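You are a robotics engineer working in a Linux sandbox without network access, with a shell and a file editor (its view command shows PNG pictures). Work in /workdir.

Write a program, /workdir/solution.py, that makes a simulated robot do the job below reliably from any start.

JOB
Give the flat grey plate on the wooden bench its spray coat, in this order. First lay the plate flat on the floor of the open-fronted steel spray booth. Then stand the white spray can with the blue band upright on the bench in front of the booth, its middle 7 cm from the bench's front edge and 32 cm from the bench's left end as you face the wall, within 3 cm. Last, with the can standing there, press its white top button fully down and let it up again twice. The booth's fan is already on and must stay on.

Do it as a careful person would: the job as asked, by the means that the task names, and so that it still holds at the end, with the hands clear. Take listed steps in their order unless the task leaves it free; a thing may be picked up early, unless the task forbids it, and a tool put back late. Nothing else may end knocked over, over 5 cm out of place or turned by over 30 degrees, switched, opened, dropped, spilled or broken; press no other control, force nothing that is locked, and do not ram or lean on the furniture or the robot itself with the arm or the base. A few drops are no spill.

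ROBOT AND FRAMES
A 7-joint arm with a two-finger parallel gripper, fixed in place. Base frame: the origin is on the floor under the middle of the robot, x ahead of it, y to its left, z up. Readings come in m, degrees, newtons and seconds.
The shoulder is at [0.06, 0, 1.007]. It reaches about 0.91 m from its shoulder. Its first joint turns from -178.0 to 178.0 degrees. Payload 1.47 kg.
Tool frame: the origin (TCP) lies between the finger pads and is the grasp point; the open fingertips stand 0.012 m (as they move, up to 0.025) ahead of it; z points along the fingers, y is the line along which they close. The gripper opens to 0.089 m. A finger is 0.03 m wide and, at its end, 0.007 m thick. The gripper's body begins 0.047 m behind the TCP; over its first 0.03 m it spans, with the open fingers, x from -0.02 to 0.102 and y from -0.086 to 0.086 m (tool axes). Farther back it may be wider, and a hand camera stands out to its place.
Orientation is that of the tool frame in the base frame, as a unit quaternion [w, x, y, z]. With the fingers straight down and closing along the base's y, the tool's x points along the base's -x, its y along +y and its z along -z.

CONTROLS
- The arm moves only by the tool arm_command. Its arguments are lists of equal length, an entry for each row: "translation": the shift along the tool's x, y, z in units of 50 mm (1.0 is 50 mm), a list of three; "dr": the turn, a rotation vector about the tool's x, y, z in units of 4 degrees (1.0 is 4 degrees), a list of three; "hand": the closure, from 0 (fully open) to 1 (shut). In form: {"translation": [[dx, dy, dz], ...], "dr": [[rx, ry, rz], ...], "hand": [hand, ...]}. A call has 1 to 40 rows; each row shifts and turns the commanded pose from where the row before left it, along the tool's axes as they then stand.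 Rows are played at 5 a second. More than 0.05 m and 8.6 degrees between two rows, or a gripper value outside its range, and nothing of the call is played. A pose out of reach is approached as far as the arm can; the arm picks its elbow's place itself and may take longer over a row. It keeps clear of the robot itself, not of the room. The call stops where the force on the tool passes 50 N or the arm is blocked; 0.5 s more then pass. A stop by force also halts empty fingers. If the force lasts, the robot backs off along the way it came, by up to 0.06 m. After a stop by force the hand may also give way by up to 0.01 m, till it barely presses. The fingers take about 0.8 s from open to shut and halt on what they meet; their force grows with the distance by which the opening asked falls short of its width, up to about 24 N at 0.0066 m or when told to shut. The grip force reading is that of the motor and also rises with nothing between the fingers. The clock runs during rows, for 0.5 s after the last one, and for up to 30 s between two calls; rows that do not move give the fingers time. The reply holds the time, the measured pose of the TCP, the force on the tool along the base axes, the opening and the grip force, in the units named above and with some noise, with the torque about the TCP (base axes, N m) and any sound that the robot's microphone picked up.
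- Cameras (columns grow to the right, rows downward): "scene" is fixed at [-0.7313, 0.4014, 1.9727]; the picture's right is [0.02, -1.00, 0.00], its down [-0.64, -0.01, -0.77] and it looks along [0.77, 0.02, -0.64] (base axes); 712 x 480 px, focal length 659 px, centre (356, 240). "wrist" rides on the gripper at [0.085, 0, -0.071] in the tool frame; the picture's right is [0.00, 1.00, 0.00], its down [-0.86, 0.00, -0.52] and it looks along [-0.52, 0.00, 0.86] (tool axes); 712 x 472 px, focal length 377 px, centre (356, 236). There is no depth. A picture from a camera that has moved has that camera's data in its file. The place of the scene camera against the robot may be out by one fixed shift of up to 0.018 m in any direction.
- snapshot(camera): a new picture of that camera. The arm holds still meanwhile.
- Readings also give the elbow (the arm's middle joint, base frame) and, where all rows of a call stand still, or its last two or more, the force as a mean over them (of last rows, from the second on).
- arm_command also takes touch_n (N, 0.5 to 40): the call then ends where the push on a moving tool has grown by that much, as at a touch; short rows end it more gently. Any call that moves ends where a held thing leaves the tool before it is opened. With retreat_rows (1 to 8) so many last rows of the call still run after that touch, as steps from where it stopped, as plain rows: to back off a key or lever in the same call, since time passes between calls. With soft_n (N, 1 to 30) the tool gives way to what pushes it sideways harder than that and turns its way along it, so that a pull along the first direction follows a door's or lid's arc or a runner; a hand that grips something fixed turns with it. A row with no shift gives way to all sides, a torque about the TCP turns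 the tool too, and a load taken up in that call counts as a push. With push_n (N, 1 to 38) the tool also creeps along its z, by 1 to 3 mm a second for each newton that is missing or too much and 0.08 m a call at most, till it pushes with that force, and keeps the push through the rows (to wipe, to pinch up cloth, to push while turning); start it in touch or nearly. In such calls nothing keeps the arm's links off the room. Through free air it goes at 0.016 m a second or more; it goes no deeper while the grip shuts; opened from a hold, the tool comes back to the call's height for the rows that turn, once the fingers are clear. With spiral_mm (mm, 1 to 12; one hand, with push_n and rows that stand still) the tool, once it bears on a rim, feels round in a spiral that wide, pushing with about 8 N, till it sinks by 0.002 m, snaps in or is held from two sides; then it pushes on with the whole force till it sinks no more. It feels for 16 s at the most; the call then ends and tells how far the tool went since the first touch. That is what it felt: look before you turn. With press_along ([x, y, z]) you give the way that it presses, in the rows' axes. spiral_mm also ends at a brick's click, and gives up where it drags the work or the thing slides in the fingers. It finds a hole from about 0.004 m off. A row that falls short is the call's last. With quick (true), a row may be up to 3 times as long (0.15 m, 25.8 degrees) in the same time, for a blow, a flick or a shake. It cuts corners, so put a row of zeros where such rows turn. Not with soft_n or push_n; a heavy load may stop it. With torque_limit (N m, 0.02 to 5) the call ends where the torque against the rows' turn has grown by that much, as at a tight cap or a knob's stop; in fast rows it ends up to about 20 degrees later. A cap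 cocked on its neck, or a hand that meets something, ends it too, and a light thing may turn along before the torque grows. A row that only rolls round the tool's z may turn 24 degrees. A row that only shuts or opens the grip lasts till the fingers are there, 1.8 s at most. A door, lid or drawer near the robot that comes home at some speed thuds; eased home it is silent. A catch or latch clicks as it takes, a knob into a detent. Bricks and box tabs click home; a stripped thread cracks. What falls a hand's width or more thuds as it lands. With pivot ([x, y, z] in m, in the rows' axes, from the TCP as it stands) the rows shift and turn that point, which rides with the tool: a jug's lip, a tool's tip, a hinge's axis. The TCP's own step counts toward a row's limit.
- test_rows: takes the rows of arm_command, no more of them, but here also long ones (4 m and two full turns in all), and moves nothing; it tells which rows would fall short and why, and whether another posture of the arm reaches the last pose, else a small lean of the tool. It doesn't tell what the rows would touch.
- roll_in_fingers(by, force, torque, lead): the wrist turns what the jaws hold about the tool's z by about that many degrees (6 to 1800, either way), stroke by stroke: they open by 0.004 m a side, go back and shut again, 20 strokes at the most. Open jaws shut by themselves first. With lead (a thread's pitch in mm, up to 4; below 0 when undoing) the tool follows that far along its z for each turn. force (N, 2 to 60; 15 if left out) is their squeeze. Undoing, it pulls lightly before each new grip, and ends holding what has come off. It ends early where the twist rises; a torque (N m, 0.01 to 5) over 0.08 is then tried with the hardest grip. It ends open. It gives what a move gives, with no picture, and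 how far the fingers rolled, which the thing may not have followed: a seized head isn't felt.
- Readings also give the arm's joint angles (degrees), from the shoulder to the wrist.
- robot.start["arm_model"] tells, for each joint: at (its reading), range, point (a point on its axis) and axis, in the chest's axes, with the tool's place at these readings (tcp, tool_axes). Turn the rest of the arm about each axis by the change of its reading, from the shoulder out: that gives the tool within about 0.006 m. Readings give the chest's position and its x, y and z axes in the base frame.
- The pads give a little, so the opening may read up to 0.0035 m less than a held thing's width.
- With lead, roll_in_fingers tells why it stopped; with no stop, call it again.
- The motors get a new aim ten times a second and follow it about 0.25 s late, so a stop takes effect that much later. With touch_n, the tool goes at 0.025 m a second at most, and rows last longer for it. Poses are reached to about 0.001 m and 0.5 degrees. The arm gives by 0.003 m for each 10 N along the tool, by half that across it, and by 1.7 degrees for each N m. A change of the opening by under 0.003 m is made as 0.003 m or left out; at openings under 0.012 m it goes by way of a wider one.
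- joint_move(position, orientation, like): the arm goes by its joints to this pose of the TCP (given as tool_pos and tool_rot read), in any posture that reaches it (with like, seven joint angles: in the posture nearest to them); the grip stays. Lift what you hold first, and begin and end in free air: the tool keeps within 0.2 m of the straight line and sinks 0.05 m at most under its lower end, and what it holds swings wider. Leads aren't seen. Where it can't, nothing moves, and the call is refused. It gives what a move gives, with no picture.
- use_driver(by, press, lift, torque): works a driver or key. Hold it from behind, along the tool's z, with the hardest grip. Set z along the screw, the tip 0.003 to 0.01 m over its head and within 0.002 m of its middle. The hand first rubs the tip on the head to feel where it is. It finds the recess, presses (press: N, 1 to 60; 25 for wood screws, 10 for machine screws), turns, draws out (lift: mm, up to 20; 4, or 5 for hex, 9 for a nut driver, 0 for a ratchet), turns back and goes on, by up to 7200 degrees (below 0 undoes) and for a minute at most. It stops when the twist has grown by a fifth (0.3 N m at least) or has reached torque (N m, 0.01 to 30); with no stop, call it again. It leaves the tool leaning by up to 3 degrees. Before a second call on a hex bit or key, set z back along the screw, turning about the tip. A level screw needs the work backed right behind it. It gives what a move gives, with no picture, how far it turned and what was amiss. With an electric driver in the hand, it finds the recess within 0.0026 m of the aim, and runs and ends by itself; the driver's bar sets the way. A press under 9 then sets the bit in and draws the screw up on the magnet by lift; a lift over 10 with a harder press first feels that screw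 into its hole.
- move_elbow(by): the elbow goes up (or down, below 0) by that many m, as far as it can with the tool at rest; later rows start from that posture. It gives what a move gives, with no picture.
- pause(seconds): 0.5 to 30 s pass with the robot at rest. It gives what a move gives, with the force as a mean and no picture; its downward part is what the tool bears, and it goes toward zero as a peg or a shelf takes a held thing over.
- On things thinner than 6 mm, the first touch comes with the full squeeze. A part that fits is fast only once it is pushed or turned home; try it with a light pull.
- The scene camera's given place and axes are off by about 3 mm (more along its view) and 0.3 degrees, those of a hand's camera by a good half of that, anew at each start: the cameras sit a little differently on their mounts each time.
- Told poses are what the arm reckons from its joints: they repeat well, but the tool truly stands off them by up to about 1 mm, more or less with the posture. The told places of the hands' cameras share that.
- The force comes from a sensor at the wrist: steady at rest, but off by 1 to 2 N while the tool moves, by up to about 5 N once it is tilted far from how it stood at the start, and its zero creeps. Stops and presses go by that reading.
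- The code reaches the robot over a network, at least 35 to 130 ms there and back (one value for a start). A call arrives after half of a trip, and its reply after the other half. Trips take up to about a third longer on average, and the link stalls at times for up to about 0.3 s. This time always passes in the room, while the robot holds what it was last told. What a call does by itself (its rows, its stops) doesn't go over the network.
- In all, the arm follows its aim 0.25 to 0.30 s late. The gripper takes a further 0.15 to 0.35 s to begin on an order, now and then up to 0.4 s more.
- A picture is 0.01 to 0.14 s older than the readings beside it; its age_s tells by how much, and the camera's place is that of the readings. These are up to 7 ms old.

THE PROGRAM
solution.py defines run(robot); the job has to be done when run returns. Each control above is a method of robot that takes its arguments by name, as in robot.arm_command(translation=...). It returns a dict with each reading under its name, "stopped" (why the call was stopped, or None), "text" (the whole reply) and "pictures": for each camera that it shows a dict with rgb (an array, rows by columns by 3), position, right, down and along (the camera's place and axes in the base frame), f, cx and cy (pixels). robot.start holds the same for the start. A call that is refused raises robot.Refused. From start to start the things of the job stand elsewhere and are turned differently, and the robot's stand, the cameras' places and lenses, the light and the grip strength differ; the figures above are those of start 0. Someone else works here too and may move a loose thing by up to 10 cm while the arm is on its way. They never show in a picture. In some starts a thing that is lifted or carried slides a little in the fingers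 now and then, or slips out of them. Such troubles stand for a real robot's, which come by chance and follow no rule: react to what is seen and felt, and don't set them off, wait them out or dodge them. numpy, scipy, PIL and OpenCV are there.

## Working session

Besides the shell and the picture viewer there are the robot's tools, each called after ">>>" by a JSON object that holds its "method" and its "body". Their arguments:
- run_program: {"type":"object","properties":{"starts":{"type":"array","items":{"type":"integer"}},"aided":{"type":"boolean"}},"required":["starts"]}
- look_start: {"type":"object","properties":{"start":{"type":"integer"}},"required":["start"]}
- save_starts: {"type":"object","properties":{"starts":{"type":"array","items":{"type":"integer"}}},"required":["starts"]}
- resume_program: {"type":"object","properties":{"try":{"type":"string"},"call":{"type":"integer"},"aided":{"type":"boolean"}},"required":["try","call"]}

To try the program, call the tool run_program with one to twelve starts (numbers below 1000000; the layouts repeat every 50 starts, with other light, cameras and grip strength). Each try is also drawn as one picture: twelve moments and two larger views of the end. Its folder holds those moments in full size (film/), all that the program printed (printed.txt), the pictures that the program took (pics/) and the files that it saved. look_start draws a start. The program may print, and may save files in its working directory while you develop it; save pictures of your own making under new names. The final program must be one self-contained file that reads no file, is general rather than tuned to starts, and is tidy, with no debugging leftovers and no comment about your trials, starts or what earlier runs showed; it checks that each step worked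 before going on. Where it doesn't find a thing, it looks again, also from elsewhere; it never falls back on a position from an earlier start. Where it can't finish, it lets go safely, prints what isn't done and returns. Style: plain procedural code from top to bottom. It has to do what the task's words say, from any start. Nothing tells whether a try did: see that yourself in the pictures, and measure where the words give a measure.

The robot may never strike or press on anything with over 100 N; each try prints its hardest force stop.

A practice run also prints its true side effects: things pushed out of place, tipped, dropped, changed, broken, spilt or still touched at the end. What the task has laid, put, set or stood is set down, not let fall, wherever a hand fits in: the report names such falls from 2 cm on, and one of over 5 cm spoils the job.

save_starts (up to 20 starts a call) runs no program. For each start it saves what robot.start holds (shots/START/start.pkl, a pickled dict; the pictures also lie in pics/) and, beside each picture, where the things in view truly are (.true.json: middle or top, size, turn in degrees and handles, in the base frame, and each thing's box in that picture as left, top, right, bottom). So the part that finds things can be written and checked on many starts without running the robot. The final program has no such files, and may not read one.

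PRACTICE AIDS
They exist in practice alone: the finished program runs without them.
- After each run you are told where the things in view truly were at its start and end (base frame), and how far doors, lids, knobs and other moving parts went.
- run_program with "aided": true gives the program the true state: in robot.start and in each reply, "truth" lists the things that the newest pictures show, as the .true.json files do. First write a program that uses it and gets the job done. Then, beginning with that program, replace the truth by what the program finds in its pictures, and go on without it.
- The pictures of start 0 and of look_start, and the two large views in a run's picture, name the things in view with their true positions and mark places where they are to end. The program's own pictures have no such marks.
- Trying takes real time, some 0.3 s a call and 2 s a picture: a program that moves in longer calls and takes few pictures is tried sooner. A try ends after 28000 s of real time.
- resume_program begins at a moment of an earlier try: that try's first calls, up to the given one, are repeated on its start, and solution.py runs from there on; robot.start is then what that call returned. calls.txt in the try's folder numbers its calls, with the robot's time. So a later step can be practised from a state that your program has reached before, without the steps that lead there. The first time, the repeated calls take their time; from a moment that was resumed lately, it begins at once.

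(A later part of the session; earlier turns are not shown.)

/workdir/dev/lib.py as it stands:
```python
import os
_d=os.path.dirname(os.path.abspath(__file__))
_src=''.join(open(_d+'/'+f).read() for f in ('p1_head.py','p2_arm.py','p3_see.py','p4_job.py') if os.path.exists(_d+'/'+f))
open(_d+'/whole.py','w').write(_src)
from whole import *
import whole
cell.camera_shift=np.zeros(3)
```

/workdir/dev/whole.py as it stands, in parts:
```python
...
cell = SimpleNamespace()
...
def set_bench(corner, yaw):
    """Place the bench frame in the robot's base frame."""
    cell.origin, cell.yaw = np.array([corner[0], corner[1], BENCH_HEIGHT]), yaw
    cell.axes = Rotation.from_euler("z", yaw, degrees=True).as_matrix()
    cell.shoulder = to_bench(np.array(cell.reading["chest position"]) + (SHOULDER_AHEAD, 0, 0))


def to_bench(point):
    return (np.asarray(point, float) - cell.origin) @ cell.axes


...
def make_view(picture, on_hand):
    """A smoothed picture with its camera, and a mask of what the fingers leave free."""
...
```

```bash
cd /workdir; grep -v "plan_route" runs/007_start0/printed.txt | grep -v "travel><genexpr>>hop" | cut -c1-230
```

```text
#1 PIC 0 scene get_bearings>look btn -0.0
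#2 PIC 1 wrist get_bearings>look btn -0.0
   fit_bench (0.0s) -> True
   find_can (0.2s) -> [0.4919 0.0681 0.004 ]
#10 PIC 2 wrist get_bearings>survey>look | prime [0.538 0.057 0.004] yaw -47 tilt 0 | blue  [0.494 0.071 0.1  ] yaw 43 tilt 0 btn -0.0
#21 PIC 3 wrist get_bearings>survey>look | prime [0.538 0.057 0.004] yaw -47 tilt 0 | blue  [0.494 0.071 0.1  ] yaw 43 tilt 0 btn -0.0 | box o [1.023 0.117 0.052] yaw -20 tilt 0
   calibrate_camera (0.0s) -> True
   fit_bench (0.0s) -> True
   find_can (0.3s) -> [0.4938 0.0704 0.004 ]
   find_can (0.2s) -> [0.4966 0.0736 0.008 ]
   find_can (0.2s) -> None
   find_can (0.2s) -> None
#29 PIC 4 wrist move_can>reach_can>look | prime [0.54  0.06  0.004] yaw -47 tilt 0 | blue  [0.496 0.073 0.1  ] yaw 43 tilt 0 btn -0.0
   find_can (0.2s) -> [0.4967 0.0731 0.0082]
#30 arm_c move_can>reach_can>slide_to>play t30.9 [  0.5365   0.0526   0.2049 153.0411  35.0875] J[  0 -44  24 134  51  88 -92] F[0.0, -0.1, 0.0] M[0.06, 0.0, -0.02] g0.0888/0.0 c0.061   
#31 PIC 5 wrist move_can>reach_can>look | prime [0.54  0.06  0.004] yaw -47 tilt 0 | blue  [0.496 0.073 0.1  ] yaw 43 tilt 0 btn -0.0
   find_can (0.2s) -> [0.4966 0.0735 0.0066]
#32 arm_c move_can>reach_can>slide_to>play t33.1 [  0.5017   0.0711   0.1456 153.0851  34.9713] J[  0 -43  33 141  58  78 -94] F[0.0, 0.0, 0.0] M[0.03, 0.02, 0.01] g0.0888/0.1 c0.044   
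   reach_can (0.6s) -> True
#33 pause move_can>grip_and_lift>force_up t34.1 [  0.5017   0.0711   0.1458 153.0851  34.9713] J[  0 -43  33 141  58  78 -94] F[0.1, -0.1, 0.0] M[0.04, 0.02, 0.0] g0.0888/0.1 c0.044   
#34 arm_c move_can>grip_and_lift>set_hand t36.3 [  0.5017   0.0711   0.1459 153.0851  34.9713] J[  0 -43  33 141  58  78 -94] F[0.1, 0.3, 0.3] M[0.03, 0.02, 0.0] g0.0648/23.8 c0.044   
#35 arm_c move_can>grip_and_lift>play t37.7 [  0.5014   0.0715   0.1563 153.0851  34.9713] J[  0 -43  32 139  57  79 -93] F[-0.1, -0.2, -4.0] M[0.05, 0.01, -0.02] g0.0648/23.7 c0.044   
#36 pause move_can>grip_and_lift>force_up t38.7 [  0.5014   0.0715   0.1563 153.0851  34.9713] J[  0 -43  32 139  57  79 -93] F[0.0, -0.2, -4.0] M[0.06, 0.01, -0.01] g0.0648/23.6 c0.044   
   grip_and_lift (0.0s) -> 0.0
#37 pause move_can>carry>force_up t39.9 [  0.5014   0.0715   0.1563 153.0851  34.9713] J[  0 -43  32 139  57  79 -93] F[-0.1, -0.1, -4.0] M[0.04, 0.0, -0.02] g0.0648/24.1 c0.044   
#38 joint move_can>carry>hop t41.1 [  0.4842   0.0782   0.1561 153.6232  34.8679] J[  3 -41  33 138  57  76 -90] F[0.1, -0.3, -3.8] M[0.05, 0.01, -0.02] g0.0648/24.4 c0.041   
#39 joint move_can>carry>hop t42.0 [  0.4683   0.085    0.1559 153.5345  34.8478] J[  7 -39  33 137  57  73 -87] F[0.1, -0.2, -3.8] M[0.02, 0.02, -0.01] g0.0648/23.8 c0.044   
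#40 joint move_can>carry>hop t42.8 [  0.4519   0.0914   0.1562 153.9764  34.8773] J[ 12 -36  33 136  55  69 -85] F[0.0, -0.1, -3.7] M[0.02, 0.0, -0.01] g0.0648/24.1 c0.050   
#41 joint move_can>carry>hop t43.7 [  0.4349   0.098    0.1564 154.5706  34.8989] J[ 19 -32  30 135  52  64 -81] F[0.0, -0.1, -4.0] M[0.05, 0.0, -0.03] g0.0648/24.1 c0.062   
#42 joint move_can>carry>hop t44.5 [  0.4184   0.1046   0.1565 155.0125  34.9286] J[ 21 -29  32 134  52  61 -79] F[0.2, 0.1, -3.7] M[0.0, 0.03, -0.01] g0.0648/23.6 c0.073   
#43 joint move_can>carry>hop t45.4 [  0.4018   0.1112   0.1564 155.0125  34.9286] J[ 26 -26  30 132  49  57 -76] F[0.2, -0.1, -3.6] M[0.01, 0.02, 0.0] g0.0648/24.1 c0.080   
#44 joint move_can>carry>hop t46.2 [  0.3818   0.1123   0.1563 155.4628  34.8064] J[ 27 -25  32 131  50  55 -74] F[0.0, -0.1, -3.8] M[0.03, 0.01, -0.02] g0.0648/23.6 c0.069   
#45 joint move_can>carry>hop t47.1 [  0.3607   0.1122   0.1561 155.4628  34.8064] J[ 33 -22  31 131  47  51 -70] F[0.0, 0.0, -3.9] M[0.01, 0.02, 0.0] g0.0648/23.9 c0.058   
#46 joint move_can>carry>hop t47.9 [  0.3411   0.1123   0.1563 155.4628  34.8064] J[ 33 -21  33 129  47  50 -67] F[-0.1, -0.1, -3.8] M[0.03, 0.01, -0.02] g0.0648/24.1 c0.050   
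#47 joint move_can>carry>hop t48.7 [  0.3202   0.1122   0.1557 155.9048  34.8367] J[ 38 -18  32 128  44  47 -64] F[-0.1, -0.2, -4.3] M[0.05, -0.01, -0.02] g0.0648/23.8 c0.046   
#48 joint move_can>carry>hop t49.6 [  0.2996   0.1132   0.1562 155.9048  34.8367] J[ 41 -16  32 126  41  44 -60] F[0.0, -0.1, -3.9] M[0.04, 0.01, -0.02] g0.0648/24.3 c0.044   
#49 joint move_can>carry>hop t50.4 [  0.2795   0.1135   0.1564 155.9048  34.8367] J[ 42 -13  34 125  40  42 -57] F[0.1, 0.0, -3.7] M[0.01, 0.02, 0.0] g0.0648/23.7 c0.044   
#50 joint move_can>carry>hop t51.2 [  0.2599   0.1137   0.1559 155.9578  35.0704] J[ 47 -10  32 123  36  39 -53] F[-0.2, -0.2, -3.7] M[0.03, -0.02, -0.03] g0.0648/24.0 c0.045   
#51 joint move_can>carry>hop t52.1 [  0.2392   0.1146   0.1559 156.442   34.9817] J[ 47  -8  34 121  34  38 -50] F[0.0, 0.0, -4.0] M[0.04, 0.0, 0.0] g0.0648/24.3 c0.043   
#52 joint move_can>carry>hop t53.0 [  0.2204   0.1099   0.1557 156.7126  34.9303] J[ 54  -5  30 120  30  36 -45] F[-0.1, -0.1, -3.7] M[0.01, 0.0, -0.01] g0.0648/23.7 c0.046   
#53 joint move_can>carry>hop t53.9 [  0.2026   0.1056   0.1566 157.1545  34.9603] J[ 55  -4  31 118  27  35 -42] F[-0.1, -0.1, -3.6] M[0.01, -0.01, -0.03] g0.0648/24.1 c0.052   
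#54 joint move_can>carry>hop t54.9 [  0.1852   0.1022   0.156  157.695   34.7497] J[ 56  -1  33 116  24  34 -39] F[0.0, -0.1, -3.8] M[0.03, 0.0, -0.02] g0.0648/24.2 c0.060   
#55 joint move_can>carry>hop t56.0 [  0.1666   0.0984   0.1564 157.9392  35.2616] J[ 57   0  34 115  22  33 -36] F[0.0, 0.0, -3.8] M[0.01, 0.0, -0.01] g0.0648/23.4 c0.071   
#56 joint move_can>carry>hop t57.3 [  0.149    0.095    0.1562 158.451   35.1115] J[ 81   2  11 112  20  33 -34] F[-0.2, 0.2, -3.5] M[-0.02, -0.02, -0.04] g0.0648/24.0 c0.064   
#57 joint move_can>carry>hop t58.2 [  0.1307   0.0911   0.1561 158.9026  34.9908] J[ 82   4  12 110  18  33 -31] F[0.2, -0.1, -3.9] M[0.02, 0.02, -0.01] g0.0648/23.5 c0.059   
#58 joint move_can>carry>hop t59.2 [  0.113    0.0879   0.1563 158.8838  34.8993] J[ 94   6   1 107  18  33 -30] F[0.1, 0.2, -4.1] M[0.0, 0.03, -0.01] g0.0648/24.3 c0.058   
#59 joint move_can>carry>hop t60.1 [  0.0954   0.0835   0.1564 159.3069  34.8381] J[101   8  -4 105  18  33 -29] F[0.1, 0.0, -3.7] M[0.01, -0.01, -0.02] g0.0648/23.4 c0.049   
#60 arm_c move_can>set_down>play t63.2 [  0.0943   0.0833   0.1377 159.4766  34.9196] J[100   9  -3 107  19  31 -30] F[0.0, 0.0, -2.6] M[0.03, -0.02, -0.02] g0.0648/23.7 c0.048 STOP stopped in row 13: the force on the tool changed
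#61 arm_c move_can>set_down>set_hand t65.4 [  0.0943   0.0833   0.1377 159.3255  34.9299] J[100   9  -3 107  19  31 -30] F[0.1, 0.1, 0.0] M[0.02, 0.02, -0.02] g0.0883/0.1 c0.048   
#62 arm_c move_can>play t67.9 [  0.1632   0.0576   0.2423 159.3255  34.9299] J[ 97  -6  -3 108  15  45 -27] F[-0.1, 0.1, 0.1] M[0.0, -0.01, -0.02] g0.0883/0.0 c0.070   
#63 PIC 6 wrist move_can>seek>look | prime [0.54  0.06  0.004] yaw -47 tilt 0 | blue  [0.089 0.086 0.092] yaw 50 tilt 0 btn -0.0
   find_can (0.2s) -> [ 0.0892  0.0856 -0.    ]
#64 PIC 7 wrist seek>look | prime [0.54  0.06  0.004] yaw -47 tilt 0 | blue  [0.089 0.086 0.092] yaw 50 tilt 0 btn -0.0
   find_plate (0.4s) -> None
#73 PIC 8 wrist seek>survey>look | prime [0.54  0.06  0.004] yaw -47 tilt 0 | blue  [0.089 0.086 0.092] yaw 50 tilt 0 btn -0.0
   find_plate (0.7s) -> [  0.54     0.0592  -0.0042 133.4678]
#78 PIC 9 wrist lay_plate>reach_plate>look | prime [0.54  0.06  0.004] yaw -47 tilt 0 | blue  [0.089 0.086 0.092] yaw 50 tilt 0 btn -0.0
   find_plate (0.3s) -> [  0.5423   0.0572  -0.0049 133.4793]
#79 arm_c lay_plate>reach_plate>slide_to>play t85.2 [  0.542    0.0574   0.0333 133.3303   9.902 ] J[ 93 -33 -37 149 -19  50 -17] F[0.1, 0.2, 0.0] M[-0.03, 0.03, 0.0] g0.0883/0.0 c0.065   
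#80 PIC 10 wrist lay_plate>reach_plate>look | prime [0.54  0.06  0.004] yaw -47 tilt 0 | blue  [0.089 0.086 0.092] yaw 50 tilt 0 btn -0.0
   find_plate (0.3s) -> [  0.5422   0.0575  -0.002  133.4762]
#81 arm_c lay_plate>reach_plate>slide_to>play t86.5 [  0.5422   0.0576   0.032  133.8405   9.9033] J[ 93 -33 -37 150 -19  49 -17] F[-0.1, 0.0, 0.0] M[0.01, 0.0, -0.01] g0.0883/0.0 c0.063   
#82 PIC 11 wrist lay_plate>reach_plate>look | prime [0.54  0.06  0.004] yaw -47 tilt 0 | blue  [0.089 0.086 0.092] yaw 50 tilt 0 btn -0.0
   find_plate (0.2s) -> [  0.5425   0.0574  -0.002  133.4969]
#83 arm_c lay_plate>reach_plate>slide_to>play t87.7 [  0.5423   0.0576   0.0319 133.3316  10.3864] J[ 93 -33 -37 150 -19  49 -17] F[0.0, 0.1, 0.1] M[-0.01, -0.01, 0.0] g0.0883/0.1 c0.063   
#84 arm_c lay_plate>reach_plate>play t90.5 [  0.543    0.0573   0.0149 133.3982   9.8976] J[ 93 -31 -38 151 -19  46 -18] F[-0.3, 0.3, 1.0] M[-0.02, -0.01, 0.01] g0.0883/0.1 c0.047 STOP stopped in row 11: the force on the tool chan
#85 arm_c lay_plate>reach_plate>play t91.7 [  0.5434   0.0571   0.0173 133.4122   9.8952] J[ 93 -31 -38 151 -19  47 -18] F[0.0, 0.1, -0.1] M[-0.01, 0.02, 0.0] g0.0883/0.1 c0.049   
   reach_plate (1.6s) -> (10, 0)
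#86 pause lay_plate>grip_and_lift>force_up t92.7 [  0.5434   0.0571   0.0172 133.4122   9.8952] J[ 93 -31 -38 151 -19  47 -18] F[0.0, 0.0, -0.1] M[0.01, 0.01, 0.0] g0.0883/0.0 c0.049   
#87 arm_c lay_plate>grip_and_lift>set_hand t94.7 [  0.5434   0.0571   0.0173 133.4122   9.8952] J[ 93 -31 -38 151 -19  47 -18] F[-0.1, -0.4, 0.4] M[0.1, 0.06, 0.03] g0.0848/21.4 c0.049   
#88 arm_c lay_plate>grip_and_lift>play t96.4 [  0.5426   0.0569   0.0333 133.4122   9.8952] J[ 92 -33 -37 150 -18  50 -18] F[-0.2, 0.1, -1.0] M[0.0, -0.02, -0.01] g0.0848/21.6 c0.065   
#89 pause lay_plate>grip_and_lift>force_up t97.5 [  0.5427   0.0568   0.0331 133.4122   9.8952] J[ 92 -33 -37 150 -18  50 -18] F[0.0, 0.0, -1.0] M[0.0, 0.01, 0.0] g0.0848/20.9 c0.065   
   grip_and_lift (0.0s) -> -0.1
#90 pause lay_plate>carry>force_up t98.6 [  0.5427   0.0568   0.0332 133.4122   9.8952] J[ 92 -33 -37 150 -18  50 -18] F[-0.1, 0.2, -1.0] M[-0.01, 0.0, -0.01] g0.0848/21.5 c0.065   
#91 joint lay_plate>carry>hop t99.6 [  0.5276   0.0706   0.0334 133.3303   9.902 ] J[ 92 -28 -35 147 -14  48 -19] F[-0.1, 0.1, -1.0] M[0.0, 0.0, 0.0] g0.0848/21.5 c0.051   
#92 joint lay_plate>carry>hop t100.5 [  0.5126   0.0832   0.0326 132.8317   9.9037] J[ 85 -22 -26 145  -7  46 -23] F[-0.1, -0.1, -1.0] M[0.02, -0.02, -0.01] g0.0848/21.3 c0.038   
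#93 joint lay_plate>carry>hop t101.4 [  0.4967   0.0957   0.0328 132.3473   9.9025] J[ 84 -18 -23 142  -3  45 -23] F[-0.1, 0.5, -0.8] M[-0.05, 0.0, -0.01] g0.0848/21.4 c0.028   
#94 joint lay_plate>carry>hop t102.2 [  0.482    0.1083   0.0323 132.3473   9.9025] J[ 85 -14 -23 139  -2  44 -23] F[-0.1, 0.0, -0.8] M[-0.01, -0.01, -0.02] g0.0848/20.9 c0.024   
#95 joint lay_plate>carry>hop t103.2 [  0.4666   0.1219   0.0319 131.863    9.901 ] J[ 74 -10 -10 136   3  44 -25] F[-0.1, -0.1, -1.0] M[0.01, 0.0, -0.02] g0.0848/21.0 c0.028   
#96 joint lay_plate>carry>hop t104.0 [  0.4512   0.1346   0.0322 131.3787   9.8991] J[ 74  -6 -10 133   3  44 -23] F[0.2, 0.0, -0.5] M[-0.01, 0.02, -0.01] g0.0848/21.5 c0.038   
#97 pause lay_plate>carry>force_up t105.1 [  0.4515   0.1343   0.032  131.3787   9.8991] J[ 74  -6 -10 133   3  44 -23] F[0.0, 0.1, -0.9] M[-0.01, 0.02, 0.0] g0.0848/21.5 c0.038   
#98 joint lay_plate>carry>hop t106.0 [  0.4364   0.1471   0.0319 131.3787   9.8991] J[ 75  -3  -9 129   4  44 -23] F[-0.1, -0.1, -1.2] M[0.03, -0.02, -0.01] g0.0848/21.3 c0.052   
#99 joint lay_plate>carry>hop t107.1 [  0.4213   0.1606   0.0322 130.8873   9.8192] J[ 75   0  -8 126   4  45 -21] F[0.2, 0.2, -0.8] M[-0.01, 0.02, -0.01] g0.0848/20.9 c0.064   
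#100 joint lay_plate>carry>hop t108.5 [  0.4069   0.1737   0.0319 130.3685   9.753 ] J[ 56   2  11 122   2  45 -18] F[0.1, 0.0, 0.0] M[0.0, 0.02, 0.0] g0.0756/0.0 c0.064 STOP the held thing left the tool; the commanded pose is now
#101 arm_c lay_plate>set_down>set_hand t110.5 [  0.4069   0.1737   0.0318 130.3685   9.753 ] J[ 56   2  11 122   2  45 -18] F[0.2, 0.2, -0.1] M[-0.02, 0.04, 0.0] g0.0883/0.0 c0.064   
#102 arm_c lay_plate>play t112.4 [  0.4066   0.1736   0.067  130.3687   9.9143] J[ 56   0  11 119   3  50 -18] F[0.0, 0.2, -0.2] M[-0.01, 0.0, 0.0] g0.0883/0.0 c0.033   
#103 PIC 12 wrist lay_plate>seek>look | prime [0.414 0.167 0.007] yaw -49 tilt 3 | blue  [0.089 0.086 0.092] yaw 50 tilt 0 btn -0.0
   find_plate (0.3s) -> [  0.4147   0.1669   0.0011 131.2656]
#105 PIC 13 wrist lay_plate>reach_plate>look | prime [0.414 0.167 0.007] yaw -49 tilt 3 | blue  [0.089 0.086 0.092] yaw 50 tilt 0 btn -0.0
   find_plate (0.3s) -> [  0.4145   0.1674   0.0021 131.6699]
#106 arm_c lay_plate>reach_plate>slide_to>play t115.8 [  0.4147   0.1667   0.0361 131.6958  10.3062] J[ 55   0  11 124   4  45 -22] F[0.0, 0.3, 0.1] M[-0.04, 0.01, 0.0] g0.0883/0.0 c0.066   
#107 PIC 14 wrist lay_plate>reach_plate>look | prime [0.414 0.167 0.007] yaw -49 tilt 3 | blue  [0.089 0.086 0.092] yaw 50 tilt 0 btn -0.0
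   find_plate (0.3s) -> [  0.4144   0.1677   0.0022 131.7557]
#108 arm_c lay_plate>reach_plate>slide_to>play t117.1 [  0.4147   0.1683   0.036  131.6943   9.8221] J[ 55   1  11 123   4  46 -21] F[0.0, 0.0, -0.1] M[0.02, 0.01, -0.01] g0.0883/0.0 c0.064   
#109 PIC 15 wrist lay_plate>reach_plate>look | prime [0.414 0.167 0.007] yaw -49 tilt 3 | blue  [0.089 0.086 0.092] yaw 50 tilt 0 btn -0.0
   find_plate (0.3s) -> [  0.4145   0.1677   0.0022 131.8486]
#110 arm_c lay_plate>reach_plate>slide_to>play t118.4 [  0.4139   0.1674   0.0363 131.6943   9.8221] J[ 56   1  11 123   4  46 -21] F[0.0, 0.0, -0.1] M[0.0, 0.0, 0.0] g0.0883/0.0 c0.065   
#111 arm_c lay_plate>reach_plate>play t121.4 [  0.4141   0.1685   0.0188 131.8497  10.2284] J[ 55   2  11 125   4  42 -21] F[-0.5, -0.2, 1.1] M[0.0, -0.02, -0.01] g0.0883/0.3 c0.050 STOP stopped in row 12: the force on the tool ch
#112 arm_c lay_plate>reach_plate>play t122.5 [  0.4145   0.1685   0.0206 131.8571  10.3067] J[ 55   2  11 125   4  42 -22] F[0.0, 0.1, 0.0] M[0.01, 0.02, 0.0] g0.0883/0.0 c0.052   
   reach_plate (1.6s) -> (10, 0)
#113 pause lay_plate>grip_and_lift>force_up t123.6 [  0.4144   0.1684   0.0205 131.8571  10.3067] J[ 55   2  11 125   4  42 -22] F[0.0, 0.1, -0.1] M[0.01, 0.01, 0.0] g0.0883/0.0 c0.052   
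#114 arm_c lay_plate>grip_and_lift>set_hand t125.6 [  0.4144   0.1684   0.0208 132.1944  10.3035] J[ 55   2  11 125   4  43 -22] F[-0.2, 0.0, 1.1] M[-0.03, -0.04, 0.0] g0.0856/21.7 c0.052   
#115 arm_c lay_plate>grip_and_lift>play t127.1 [  0.4146   0.1688   0.0333 132.3412  10.308 ] J[ 55   1  11 124   4  45 -22] F[-0.2, 0.1, -1.0] M[0.0, -0.02, -0.01] g0.0856/21.4 c0.065   
#116 pause lay_plate>grip_and_lift>force_up t128.2 [  0.4146   0.169    0.0339 132.3412  10.308 ] J[ 55   1  11 124   4  45 -22] F[0.1, 0.1, -1.2] M[0.02, 0.02, 0.0] g0.0856/22.0 c0.066   
   grip_and_lift (0.0s) -> -0.1
#117 pause lay_plate>carry>force_up t129.3 [  0.4146   0.169    0.0338 132.3412  10.308 ] J[ 55   1  11 124   4  45 -22] F[0.0, 0.0, -1.0] M[0.02, 0.01, 0.0] g0.0856/21.8 c0.066   
#118 joint lay_plate>carry>hop t130.4 [  0.4063   0.1855   0.0338 131.0361  10.3095] J[ 55   4  12 120   3  45 -20] F[0.0, -0.3, -0.8] M[0.05, 0.0, -0.01] g0.0856/22.0 c0.064   
< truncated lines 108-132 >
...   
#148 pause move_can>grip_and_lift>force_up t164.1 [  0.0942   0.0839   0.1559 159.5725  34.6334] J[112   9 -16 104  21  34 -31] F[0.1, -0.4, -4.2] M[0.09, 0.03, -0.04] g0.0648/23.8 c0.048   
   grip_and_lift (0.0s) -> 0.0
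#149 pause move_can>carry>force_up t165.2 [  0.0942   0.0839   0.1559 159.5725  34.6334] J[112   9 -16 104  21  34 -31] F[0.0, -0.5, -4.1] M[0.1, 0.02, -0.04] g0.0648/23.7 c0.048   
#150 joint move_can>carry>hop t166.1 [  0.1153   0.0823   0.1554 159.5725  34.6334] J[111   6 -16 108  21  34 -33] F[-0.1, -0.1, -4.1] M[0.03, 0.0, -0.02] g0.0648/23.8 c0.062   
#151 joint move_can>carry>hop t167.1 [  0.1363   0.0812   0.1556 159.5725  34.6334] J[110   2 -16 112  21  33 -34] F[-0.1, -0.2, -4.1] M[0.05, 0.02, -0.03] g0.0648/24.0 c0.066   
#152 joint move_can>carry>hop t167.9 [  0.1564   0.0788   0.1573 159.8705  34.9171] J[110   0 -16 116  21  33 -35] F[-1.5, -0.1, 0.8] M[0.12, 0.16, 0.03] g0.064/21.0 c0.071   
#153 pause move_can>carry>force_up t169.0 [  0.1574   0.0791   0.1573 159.7485  34.8686] J[110   0 -16 116  21  33 -35] F[-2.0, -0.4, 2.4] M[0.11, 0.16, 0.02] g0.064/23.9 c0.071   
#154 arm_c move_can>set_down>play t170.1 [  0.1562   0.0792   0.1573 159.7011  34.8357] J[109   0 -16 115  21  33 -35] F[-1.2, -0.2, 0.8] M[0.12, 0.06, 0.0] g0.064/23.6 c0.071 STOP stopped in row 3: the force on the tool changed b
#155 arm_c move_can>set_down>set_hand t172.3 [  0.1568   0.0795   0.1574 159.7011  34.8357] J[109   0 -16 115  21  33 -35] F[0.2, -0.2, -0.2] M[0.07, 0.04, -0.01] g0.0883/0.0 c0.072   
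#156 arm_c move_can>play t174.9 [  0.2255   0.0546   0.263  159.6791  34.5953] J[105 -15 -14 113  13  50 -30] F[0.0, -0.2, -0.1] M[0.07, 0.02, -0.03] g0.0883/0.1 c0.072   
#157 PIC 19 wrist move_can>seek>look | prime [0.33  0.355 0.008] yaw -66 tilt 0 | blue  [0.139 0.084 0.092] yaw 56 tilt 0 btn -0.0
   find_can (0.1s) -> [0.1399 0.0836 0.0013]
#159 PIC 20 wrist move_can>reach_can>look | prime [0.33  0.355 0.008] yaw -66 tilt 0 | blue  [0.139 0.084 0.092] yaw 56 tilt 0 btn -0.0
   find_can (0.1s) -> [0.1394 0.0837 0.0004]
#160 arm_c move_can>reach_can>slide_to>play t178.0 [  0.1808   0.0658   0.1974 156.9184  35.0986] J[110  -7 -16 117  14  37 -27] F[0.1, -0.3, -0.3] M[0.09, 0.04, 0.0] g0.0883/0.0 c0.081   
#161 PIC 21 wrist move_can>reach_can>look | prime [0.33  0.355 0.008] yaw -66 tilt 0 | blue  [0.139 0.084 0.092] yaw 56 tilt 0 btn -0.0
   find_can (0.2s) -> [ 0.1393  0.084  -0.0016]
#162 arm_c move_can>reach_can>slide_to>play t180.2 [  0.1436   0.0816   0.1391 156.888   35.2146] J[110   2 -15 116  20  29 -32] F[0.1, -0.1, -0.1] M[0.06, 0.03, -0.02] g0.0883/0.0 c0.065   
   reach_can (0.4s) -> True
#163 pause move_can>grip_and_lift>force_up t181.2 [  0.1437   0.0816   0.1393 156.888   35.2146] J[110   2 -15 116  20  29 -32] F[0.2, -0.2, -0.2] M[0.09, 0.05, -0.02] g0.0883/0.1 c0.065   
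#164 arm_c move_can>grip_and_lift>set_hand t183.4 [  0.1436   0.0815   0.1393 156.888   35.2146] J[110   2 -15 116  20  29 -32] F[0.4, -0.4, -0.3] M[0.04, 0.06, -0.03] g0.0648/24.7 c0.065   
#165 arm_c move_can>grip_and_lift>play t185.1 [  0.1432   0.0816   0.1565 156.9884  34.9184] J[109   1 -15 114  19  32 -30] F[0.1, -0.5, -4.1] M[0.1, 0.02, -0.02] g0.0648/23.7 c0.067   
#166 pause move_can>grip_and_lift>force_up t186.2 [  0.1433   0.0817   0.1561 156.9884  34.9184] J[109   1 -15 114  19  32 -30] F[0.0, -0.5, -4.1] M[0.1, 0.03, -0.02] g0.0648/23.4 c0.067   
   grip_and_lift (0.0s) -> -0.2
#167 pause move_can>carry>force_up t187.3 [  0.1433   0.0817   0.1562 156.9884  34.9184] J[109   1 -15 114  19  32 -30] F[0.0, -0.5, -4.1] M[0.09, 0.02, -0.03] g0.0648/23.9 c0.067   
#168 joint move_can>carry>hop t188.2 [  0.1635   0.0796   0.156  157.4109  34.859 ] J[109  -1 -15 117  19  32 -32] F[0.1, 0.0, -3.7] M[0.03, 0.03, -0.01] g0.0648/23.5 c0.073   
#169 joint move_can>carry>hop t189.1 [  0.1834   0.0783   0.1561 157.4109  34.859 ] J[108  -4 -16 120  19  32 -34] F[0.1, -0.4, -4.2] M[0.09, 0.04, -0.02] g0.0648/24.2 c0.079   
#170 joint move_can>carry>hop t189.9 [  0.2045   0.077    0.1564 157.7637  34.9794] J[100  -7 -10 123  21  33 -37] F[-0.1, -0.1, -4.2] M[0.09, 0.0, -0.03] g0.0648/23.6 c0.074   
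#171 joint move_can>carry>hop t190.7 [  0.224    0.0753   0.1555 158.266   34.9821] J[ 99 -10 -10 126  21  33 -39] F[0.1, -0.3, -4.2] M[0.07, 0.01, -0.02] g0.0648/24.1 c0.073   
#172 joint move_can>carry>hop t191.7 [  0.2442   0.0745   0.1563 158.1771  35.0709] J[ 98 -13 -11 128  21  34 -40] F[0.0, -0.3, -3.9] M[0.05, 0.01, -0.03] g0.0648/24.0 c0.074   
#173 joint move_can>carry>hop t192.5 [  0.2642   0.0726   0.1558 158.641   34.8904] J[ 98 -16 -12 131  21  35 -43] F[0.0, -0.3, -4.2] M[0.07, 0.01, -0.03] g0.0648/24.3 c0.075   
#174 joint move_can>carry>hop t193.4 [  0.2846   0.0712   0.1565 158.641   34.8904] J[ 93 -18  -9 133  23  37 -46] F[-0.2, -0.6, -4.1] M[0.09, 0.0, -0.04] g0.0648/23.6 c0.076   
#175 joint move_can>carry>hop t194.2 [  0.3044   0.0697   0.1558 159.2912  34.7924] J[ 92 -21 -11 135  23  38 -48] F[0.0, -0.3, -4.1] M[0.07, 0.02, -0.02] g0.0648/23.9 c0.076   
#176 joint move_can>carry>hop t195.0 [  0.3248   0.0678   0.1561 159.3731  34.9623] J[ 88 -23 -10 136  24  40 -51] F[0.1, -0.3, -4.0] M[0.05, 0.01, -0.03] g0.0648/23.8 c0.078   
#177 arm_c move_can>set_down>play t197.8 [  0.3244   0.068    0.1395 159.5055  34.8604] J[ 89 -22 -10 138  26  37 -53] F[0.0, -0.2, -2.6] M[0.07, -0.04, -0.02] g0.0648/23.8 c0.086 STOP stopped in row 12: the force on the tool chan
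#178 arm_c move_can>set_down>set_hand t200.0 [  0.3244   0.0681   0.1395 159.5055  34.8604] J[ 89 -22 -10 138  26  37 -53] F[0.1, -0.3, -0.1] M[0.08, 0.02, -0.02] g0.0888/0.0 c0.086   
#179 arm_c move_can>play t202.6 [  0.3933   0.0424   0.2443 159.3543  34.8705] J[ 82 -35 -11 130  18  59 -49] F[0.1, -0.2, -0.2] M[0.05, 0.04, -0.01] g0.0888/0.1 c0.072   
#180 PIC 22 wrist move_can>seek>look | prime [0.33  0.355 0.008] yaw -66 tilt 0 | blue  [0.32  0.069 0.092] yaw 58 tilt 0 btn -0.0
   find_can (0.1s) -> [0.32   0.0693 0.0006]
#184 PIC 23 wrist spray>hover_over_button>seek>look | prime [0.33  0.355 0.008] yaw -66 tilt 0 | blue  [0.32  0.069 0.092] yaw 58 tilt 0 btn -0.0
   find_can (0.2s) -> None
#188 PIC 24 wrist spray>hover_over_button>seek>survey>look | prime [0.33  0.355 0.008] yaw -66 tilt 0 | blue  [0.32  0.069 0.092] yaw 58 tilt 0 btn -0.0
   find_can (0.2s) -> None
#195 PIC 25 wrist spray>hover_over_button>seek>survey>look | prime [0.33  0.355 0.008] yaw -66 tilt 0 | blue  [0.32  0.069 0.092] yaw 58 tilt 0 btn -0.0
   find_can (0.2s) -> None
#201 PIC 26 wrist spray>hover_over_button>seek>survey>look | prime [0.33  0.355 0.008] yaw -66 tilt 0 | blue  [0.32  0.069 0.092] yaw 58 tilt 0 btn -0.0 | box o [1.025 0.12  0.052] yaw -20 tilt 0
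   find_can (0.2s) -> None
#202 PIC 27 scene spray>hover_over_button>seek>look | prime [0.33  0.355 0.008] yaw -66 tilt 0 | blue  [0.32  0.069 0.092] yaw 58 tilt 0 btn -0.0 | box o [1.025 0.12  0.052] yaw -20 tilt 0
   find_can (0.2s) -> [0.3133 0.0597 0.004 ]
#213 PIC 28 wrist spray>hover_over_button>seek>look | prime [0.33  0.355 0.008] yaw -66 tilt 0 | blue  [0.32  0.069 0.092] yaw 58 tilt 0 btn -0.0
   find_can (0.2s) -> None
#216 PIC 29 wrist spray>hover_over_button>seek>survey>look | prime [0.33  0.355 0.008] yaw -66 tilt 0 | blue  [0.32  0.069 0.092] yaw 58 tilt 0 btn -0.0
   find_can (0.2s) -> [0.3195 0.0691 0.0034]
#219 PIC 30 wrist spray>hover_over_button>seek>look | prime [0.33  0.355 0.008] yaw -66 tilt 0 | blue  [0.32  0.069 0.092] yaw 58 tilt 0 btn -0.0
   find_can (0.2s) -> [ 0.3197  0.0701 -0.0008]
#220 arm_c spray>set_hand t243.1 [  0.3189   0.069    0.269  144.6009  -0.0134] J[ 88   0  -3  82   0  96 -15] F[-0.1, 0.0, -0.2] M[0.01, -0.01, -0.01] g0.0/17.4 c0.028   
#221 arm_c spray>push_button>play t244.9 [  0.3197   0.07     0.233  144.6009  -0.0134] J[ 87  -1  -3  91   0  90 -15] F[0.1, -0.2, 0.0] M[0.04, 0.01, 0.0] g0.0/17.8 c0.027   
#222 arm_c spray>push_button>play t245.8 [  0.32     0.0704   0.2332 144.6013   0.1143] J[ 87  -1  -3  90   0  90 -15] F[0.0, -0.1, -0.2] M[0.02, 0.01, -0.01] g0.0/17.8 c0.025   
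#223 pause spray>push_button>force_up t246.9 [  0.3199   0.0703   0.2331 144.6013   0.1143] J[ 87  -1  -3  90   0  90 -15] F[0.0, -0.3, -0.1] M[0.06, 0.01, -0.01] g0.0/17.9 c0.025   
#224 arm_c spray>push_button t248.1 [  0.3199   0.0704   0.2307 144.6013   0.1143] J[ 87  -1  -3  91   0  89 -15] F[0.0, -0.2, -0.1] M[0.05, 0.02, -0.01] g0.0/17.3 c0.024   
#225 arm_c spray>push_button t249.2 [  0.3201   0.0702   0.2286 144.6013   0.1143] J[ 87  -1  -3  91   0  89 -15] F[0.1, -0.1, 0.0] M[0.02, 0.03, -0.01] g0.0/17.1 c0.024   
#226 arm_c spray>push_button t250.4 [  0.3201   0.0703   0.2281 144.6017   0.2018] J[ 87  -1  -3  92   0  89 -15] F[0.0, -0.6, 4.3] M[0.01, 0.02, 0.0] g0.0/18.0 c0.025   
#227 arm_c spray>push_button t251.6 [  0.3201   0.0702   0.2281 144.6018   0.2759] J[ 87  -1  -3  92   0  89 -15] F[0.0, -0.8, 7.3] M[-0.03, 0.03, 0.0] g0.0/18.2 c0.024   
#228 arm_c spray>push_button t252.7 [  0.3201   0.0701   0.2274 144.6018   0.3499] J[ 87  -1  -3  92   0  88 -15] F[-0.2, -1.3, 10.0] M[-0.03, 0.01, -0.02] g0.0/17.8 c0.024   
#229 arm_c spray>push_button t253.9 [  0.3201   0.0702   0.2267 144.6022   0.5115] J[ 87  -1  -3  92   0  88 -15] F[-0.3, -1.8, 12.2] M[-0.03, 0.01, 0.0] g0.0/17.9 c0.025   
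#230 arm_c spray>push_button t255.1 [  0.3201   0.0702   0.2257 144.6032   0.7605] J[ 87  -2  -3  93   0  88 -15] F[-0.3, -2.9, 15.1] M[-0.08, 0.02, 0.0] g0.0/17.8 c0.025   ['heard: click']
#231 arm_c spray>push_button t256.2 [  0.3202   0.0702   0.2251 144.6021   0.7471] J[ 87  -2  -3  93   0  87 -15] F[-0.4, -3.6, 17.6] M[-0.1, 0.0, 0.0] g0.0/17.6 c0.025   
#232 arm_c spray>push_button t257.4 [  0.32     0.0702   0.2244 144.6022   0.9086] J[ 87  -2  -3  93   0  87 -15] F[-0.6, -4.0, 19.7] M[-0.12, -0.01, 0.0] g0.0/18.0 c0.026   
#233 arm_c spray>push_button t258.6 [  0.3202   0.0702   0.2239 144.603    0.9961] J[ 87  -2  -3  93   0  87 -15] F[-0.6, -4.6, 22.6] M[-0.13, -0.01, 0.0] g0.0/17.8 c0.026   
#234 arm_c spray>push_button t259.7 [  0.3203   0.0701   0.2238 144.6024   1.0701] J[ 87  -2  -3  94   0  87 -15] F[-0.5, -5.1, 25.4] M[-0.17, 0.0, 0.01] g0.0/18.2 c0.025   
#235 arm_c spray>push_button>play t263.3 [  0.3184   0.0709   0.2711 144.5982  -0.7809] J[ 86   2  -2  80   0  98 -15] F[-0.1, -0.3, -0.5] M[0.05, -0.01, -0.01] g0.0/18.0 c0.026   
   push_button (0.0s) -> True
#236 arm_c spray>set_hand t265.8 [  0.3186   0.0709   0.2711 144.6007  -1.2182] J[ 86   2  -2  79   0  98 -15] F[0.1, -0.4, -0.5] M[0.07, 0.02, -0.01] g0.0888/0.1 c0.026   
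#238 PIC 31 wrist spray>hover_over_button>seek>look | prime [0.33  0.355 0.008] yaw -66 tilt 0 | blue  [0.32  0.069 0.092] yaw 58 tilt 0 btn -0.0
   find_can (0.2s) -> [ 0.3196  0.0699 -0.0006]
#239 arm_c spray>set_hand t269.6 [  0.3198   0.07     0.2693 144.6011  -0.175 ] J[ 86   1  -2  82   0  96 -15] F[-0.1, -0.2, -0.3] M[0.03, -0.01, 0.0] g0.0/19.9 c0.026   
#240 arm_c spray>push_button>play t271.4 [  0.3199   0.0699   0.2325 144.4394   0.0874] J[ 85  -1  -1  91   0  90 -15] F[0.1, -0.2, -0.3] M[0.04, 0.02, 0.0] g0.0/19.9 c0.026   
#241 arm_c spray>push_button>play t272.4 [  0.3197   0.0699   0.2327 144.4394   0.0874] J[ 85  -1  -1  91   0  90 -15] F[-0.1, -0.2, -0.3] M[0.03, 0.0, 0.0] g0.0/19.3 c0.026   
#242 pause spray>push_button>force_up t273.4 [  0.3197   0.0699   0.2327 144.4394   0.0874] J[ 85  -1  -1  91   0  90 -15] F[0.0, -0.2, -0.2] M[0.04, 0.01, 0.0] g0.0/19.4 c0.026   
#243 arm_c spray>push_button t274.6 [  0.3195   0.0699   0.2306 144.4394   0.0874] J[ 85  -1  -1  91   0  89 -15] F[0.0, -0.4, -0.1] M[0.06, 0.01, -0.01] g0.0/19.2 c0.026   
#244 arm_c spray>push_button t275.7 [  0.3195   0.0697   0.2287 144.4394   0.0874] J[ 85  -1  -1  92   0  89 -15] F[0.0, -0.5, 0.0] M[0.09, 0.02, -0.01] g0.0/19.3 c0.027   
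#245 arm_c spray>push_button t276.9 [  0.3195   0.0697   0.2282 144.4396   0.1748] J[ 85  -1  -1  92   0  89 -15] F[-0.2, -0.5, 3.6] M[0.06, -0.01, 0.01] g0.0/17.9 c0.027   
#246 arm_c spray>push_button t278.1 [  0.3194   0.0697   0.2282 144.4395   0.4105] J[ 85  -1  -1  92   0  88 -15] F[-0.2, -1.3, 7.1] M[0.05, -0.01, -0.01] g0.0/17.6 c0.026   
#247 arm_c spray>push_button t279.2 [  0.3196   0.0697   0.2274 144.4392   0.4847] J[ 85  -1  -1  92   0  88 -15] F[-0.4, -1.6, 9.5] M[0.01, -0.02, -0.02] g0.0/18.3 c0.027   
#248 arm_c spray>push_button t280.4 [  0.3194   0.0697   0.2268 144.4395   0.5721] J[ 85  -1  -1  93   0  88 -15] F[-0.4, -2.4, 12.1] M[-0.02, -0.01, -0.02] g0.0/18.0 c0.027   
#249 arm_c spray>push_button t281.6 [  0.3194   0.0697   0.226  144.4385   0.7205] J[ 85  -2  -1  93   0  88 -15] F[-0.4, -3.3, 14.7] M[-0.04, 0.0, -0.01] g0.0/18.4 c0.027   ['heard: click']
#250 arm_c spray>push_button t282.7 [  0.3193   0.0698   0.2255 144.4389   0.8079] J[ 85  -2  -1  93   0  87 -15] F[-0.5, -3.8, 16.9] M[-0.07, -0.01, 0.0] g0.0/17.7 c0.027   
#251 arm_c spray>push_button t283.9 [  0.3194   0.0697   0.2246 144.4382   0.8821] J[ 85  -2  -1  93   0  87 -15] F[-0.5, -4.2, 19.6] M[-0.1, -0.01, 0.0] g0.0/17.9 c0.028   
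#252 arm_c spray>push_button t285.1 [  0.3193   0.0699   0.2239 144.4378   1.0437] J[ 85  -2  -1  94   0  87 -15] F[-0.5, -4.7, 22.2] M[-0.11, -0.01, 0.0] g0.0/17.9 c0.027   
#253 arm_c spray>push_button t286.2 [  0.3194   0.0699   0.2239 144.4369   1.1178] J[ 85  -2  -1  94   0  87 -15] F[-0.7, -5.3, 25.5] M[-0.14, -0.03, -0.01] g0.0/18.2 c0.028   
#254 arm_c spray>push_button>play t289.8 [  0.3182   0.071    0.2699 144.4378  -1.0437] J[ 84   2   0  80   0  98 -14] F[0.0, -0.4, -0.4] M[0.06, 0.0, 0.0] g0.0/19.7 c0.026   
   push_button (0.1s) -> True
#255 arm_c spray>set_hand t292.6 [  0.3183   0.0709   0.2699 144.4373  -0.9563] J[ 84   2   0  80   0  98 -14] F[-0.1, -0.4, -0.4] M[0.07, -0.01, -0.01] g0.0888/0.2 c0.025   
#256 PIC 32 wrist seek>look | prime [0.33  0.355 0.008] yaw -66 tilt 0 | blue  [0.32  0.069 0.092] yaw 58 tilt 0 btn -0.0
   find_can (0.2s) -> None
#260 PIC 33 wrist seek>survey>look | prime [0.33  0.355 0.008] yaw -66 tilt 0 | blue  [0.32  0.069 0.092] yaw 58 tilt 0 btn -0.0
   find_can (0.2s) -> None
#267 PIC 34 wrist seek>survey>look | prime [0.33  0.355 0.008] yaw -66 tilt 0 | blue  [0.32  0.069 0.092] yaw 58 tilt 0 btn -0.0
   find_can (0.2s) -> None
#273 PIC 35 wrist seek>survey>look | prime [0.33  0.355 0.008] yaw -66 tilt 0 | blue  [0.32  0.069 0.092] yaw 58 tilt 0 btn -0.0 | box o [1.025 0.12  0.052] yaw -20 tilt 0
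   find_can (0.2s) -> None
#274 PIC 36 scene seek>look | prime [0.33  0.355 0.008] yaw -66 tilt 0 | blue  [0.32  0.069 0.092] yaw 58 tilt 0 btn -0.0 | box o [1.025 0.12  0.052] yaw -20 tilt 0
   find_can (0.2s) -> [0.3133 0.0599 0.004 ]
#280 PIC 37 wrist survey>look | prime [0.33  0.355 0.008] yaw -66 tilt 0 | blue  [0.32  0.069 0.092] yaw 58 tilt 0 btn -0.0
Done: the plate lies in the booth, the can stands on its spot, and its button was pressed twice.
FRAME error at can spot [ 1.7043 -1.7011]
```

View /workdir/runs/007_start0/film.png

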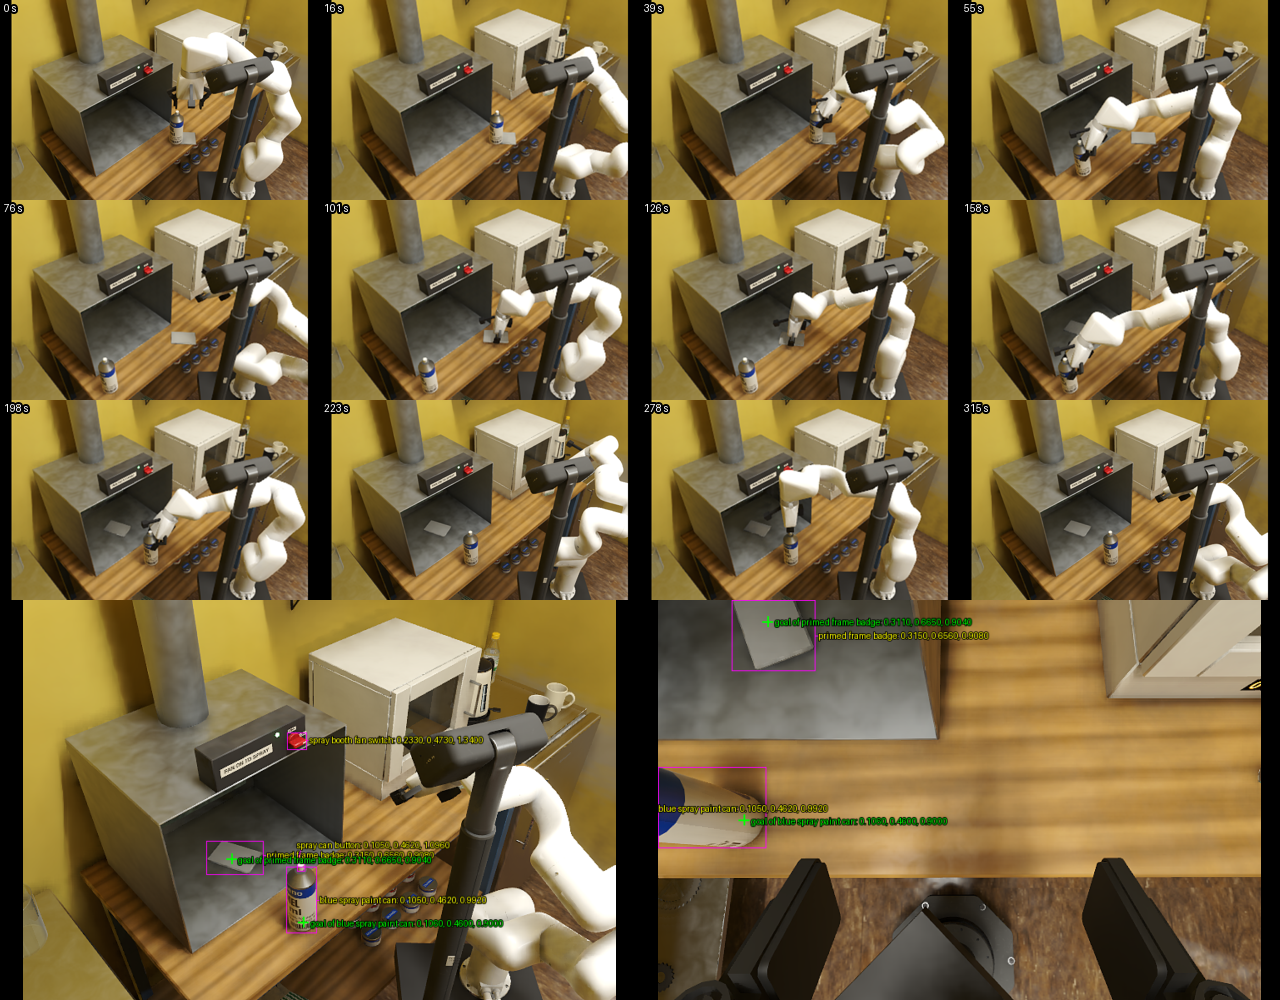

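```bash
cd /workdir/dev; cat sheet.py t_log.py t_can.py t_ov.py; ls /workdir/runs/007_start0
```

```text
import pickle,sys,cv2,numpy as np
L=pickle.load(open(sys.argv[1]+'/log.pkl','rb'))
if len(sys.argv)==2: print([(k,l[0],l[1]) for k,l in enumerate(L)]); sys.exit()
ims=[]
for k in sys.argv[2:]:
    t,c,r,_=L[int(k)]; im=np.zeros((480,712,3),np.uint8); a=r['pictures'][c]['rgb']; im[:a.shape[0]]=a
    cv2.putText(im,f'{k} {t}',(5,20),0,0.6,(0,255,0),2); ims.append(im)
while len(ims)%2: ims.append(ims[0]*0)
cv2.imwrite('../pics/c.png',np.vstack([np.hstack(ims[k:k+2]) for k in range(0,len(ims),2)])[...,::-1])
from common import *
from lib import *
import time,sys
L=pickle.load(open(sys.argv[1]+'/log.pkl','rb'))
i=int(sys.argv[1].split('start')[1]); s=start(i); cell.reading=s; th=truth(i); o,a,u,v=frame(th)
set_bench(o,np.degrees(a))
V=[make_view(s['pictures']['wrist'],True)]
print(calibrate_camera(V),cell.camera_shift*1000)
for k,(t,c,r,rd) in enumerate(L[:31]):
    for x in r.get('truth',[]): th[x['name']]=x
    w=make_view(r['pictures'][c],c=='wrist')
    can=to_bench(th['blue spray paint can']['centre'])-(0,0,0.092)
    p=th['primed frame badge']; p=np.r_[to_bench(p['centre'])-(0,0,0.004),p['yaw']-np.degrees(a)]
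    t0=time.time(); f=find_can(w); t1=time.time(); g=find_plate(w); t2=time.time()
    names=[x['name'][:5] for x in r.get('truth',[]) if x['name'] in('blue spray paint can','primed frame badge')]
    print(k,t,c,names,'%.1f %.1f'%(t1-t0,t2-t1),None if f is None else ((f-can)*1000).round(1),None if g is None else np.r_[(g-p)[:3]*1000,wrap(g[3]-p[3],180)].round(1),flush=True)
from common import *
from lib import *
import time,sys,whole
L=pickle.load(open(sys.argv[1]+'/log.pkl','rb'))
i=int(sys.argv[1].split('start')[1]); s=start(i); cell.reading=s; th=truth(i); o,a,u,v=frame(th)
set_bench(o,np.degrees(a))
V=[make_view(s['pictures']['wrist'],True)]
print(calibrate_camera(V),cell.camera_shift*1000)
ims=[]
for k in sys.argv[2:]:
    t,c,r,rd=L[int(k)]
    for x in r.get('truth',[]): th[x['name']]=x
    w=make_view(r['pictures'][c],c=='wrist')
    can=to_bench(th['blue spray paint can']['centre'])-(0,0,0.092)
    f=fit_outline(can_outline, can, [w], (20,12,4), np.array([0.01,0.01,0.003])); print(t,(f[0]-can)*1000,f[1:])
    S=2; im=cv2.resize(r['pictures'][c]['rgb'],None,fx=S,fy=S,interpolation=cv2.INTER_CUBIC)
    P,_,sh=can_outline(f[0],w)
    for q in project(w,P[sh]): cv2.circle(im,tuple(np.int32((q+0.5)*S)),2,(255,0,0),-1)
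    ims.append(im[:,170*S:550*S])
cv2.imwrite('../pics/c.png',np.hstack(ims)[...,::-1])
from common import *
from lib import *
import time,sys
L=pickle.load(open(sys.argv[1]+'/log.pkl','rb'))
i=int(sys.argv[1].split('start')[1]); s=start(i); cell.reading=s; th=truth(i); o,a,u,v=frame(th)
set_bench(o,np.degrees(a))
V=[make_view(s['pictures']['wrist'],True)]
print(calibrate_camera(V),cell.camera_shift*1000)
ims=[]
for k in sys.argv[2:]:
    t,c,r,rd=L[int(k)]
    for x in r.get('truth',[]): th[x['name']]=x
    w=make_view(r['pictures'][c],c=='wrist')
    p=th['primed frame badge']; p=np.r_[to_bench(p['centre'])-(0,0,0.004),p['yaw']-np.degrees(a)]
    S=3; im=cv2.resize(r['pictures'][c]['rgb'],None,fx=S,fy=S,interpolation=cv2.INTER_CUBIC)
    axes = np.array([heading(p[3]), heading(p[3] + 90), (0, 0, 1)])
    for z,col in((0,(255,0,0)),(0.008,(0,255,0))):
        C=p[:3]+np.array([(1, 1, 0), (-1, 1, 0), (-1, -1, 0), (1, -1, 0)]) * (PLATE_LENGTH / 2, PLATE_WIDTH / 2, 0)@axes+(0,0,z)
        P,_=line_points(list(zip(C,np.roll(C,-1,0))),0.01)
        for q in project(w,np.vstack([P,C])): cv2.circle(im,tuple(np.int32((q+0.5)*S)),2,col,-1)
    ims.append(im[:,150*S:570*S])
cv2.imwrite('../pics/c.png',np.hstack(ims)[...,::-1])
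calls.txt
film
film.png
log.pkl
pics
printed.txt
solution.py
```

```bash
cd /workdir/dev; cat > logs.py <<'E'
"""helpers for 5-field logs"""
from common import *
from lib import *
import whole,sys,time,glob
def load(run):
    run=run if run.startswith('/') else '/workdir/runs/'+run
    return pickle.load(open(run+'/log.pkl','rb'))
def setup(L,k):
    """set the cell as it was at the log's end (refined frame); return view, true can, true plate"""
    who,c,r,rd,fr=L[k]; last=L[-1][4]
    cell.reading=rd; A=last['axes']; set_bench(last['origin'],np.degrees(np.arctan2(A[1,0],A[0,0]))); cell.camera_shift=last['shift']
    th={}
    for l in L[:k+1]:
        for x in l[2]['truth']: th[x['name']]=x
    now={x['name'] for x in r['truth']}
    can=plate=None
    if 'blue spray paint can' in now: can=to_bench(th['blue spray paint can']['centre'])-(0,0,0.092)
    if 'primed frame badge' in now:
        p=th['primed frame badge']; plate=np.r_[to_bench(p['centre'])-(0,0,0.004),p['yaw']-cell.yaw]
    return make_view(r['pictures'][c],c=='wrist'),can,plate
E
cat > sheet.py <<'E'
import pickle,sys,cv2,numpy as np
ims=[]
for a in sys.argv[1:]:
    if '_' in a: L=pickle.load(open('/workdir/runs/'+a+'/log.pkl','rb')); name=a; continue
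    t,c,r=L[int(a)][:3]; im=np.zeros((480,712,3),np.uint8); p=r['pictures'][c]['rgb']; im[:p.shape[0],:p.shape[1]]=p[:480,:712]
    cv2.putText(im,f'{name} {a} {t[-30:]}',(5,20),0,0.55,(0,255,0),2); ims.append(im)
while len(ims)%2: ims.append(ims[0]*0)
cv2.imwrite('/workdir/pics/c.png',np.vstack([np.hstack(ims[k:k+2]) for k in range(0,len(ims),2)])[...,::-1])
E
python sheet.py 007_start0 23 24 28 30 32 29
```

```text
(no output)
```

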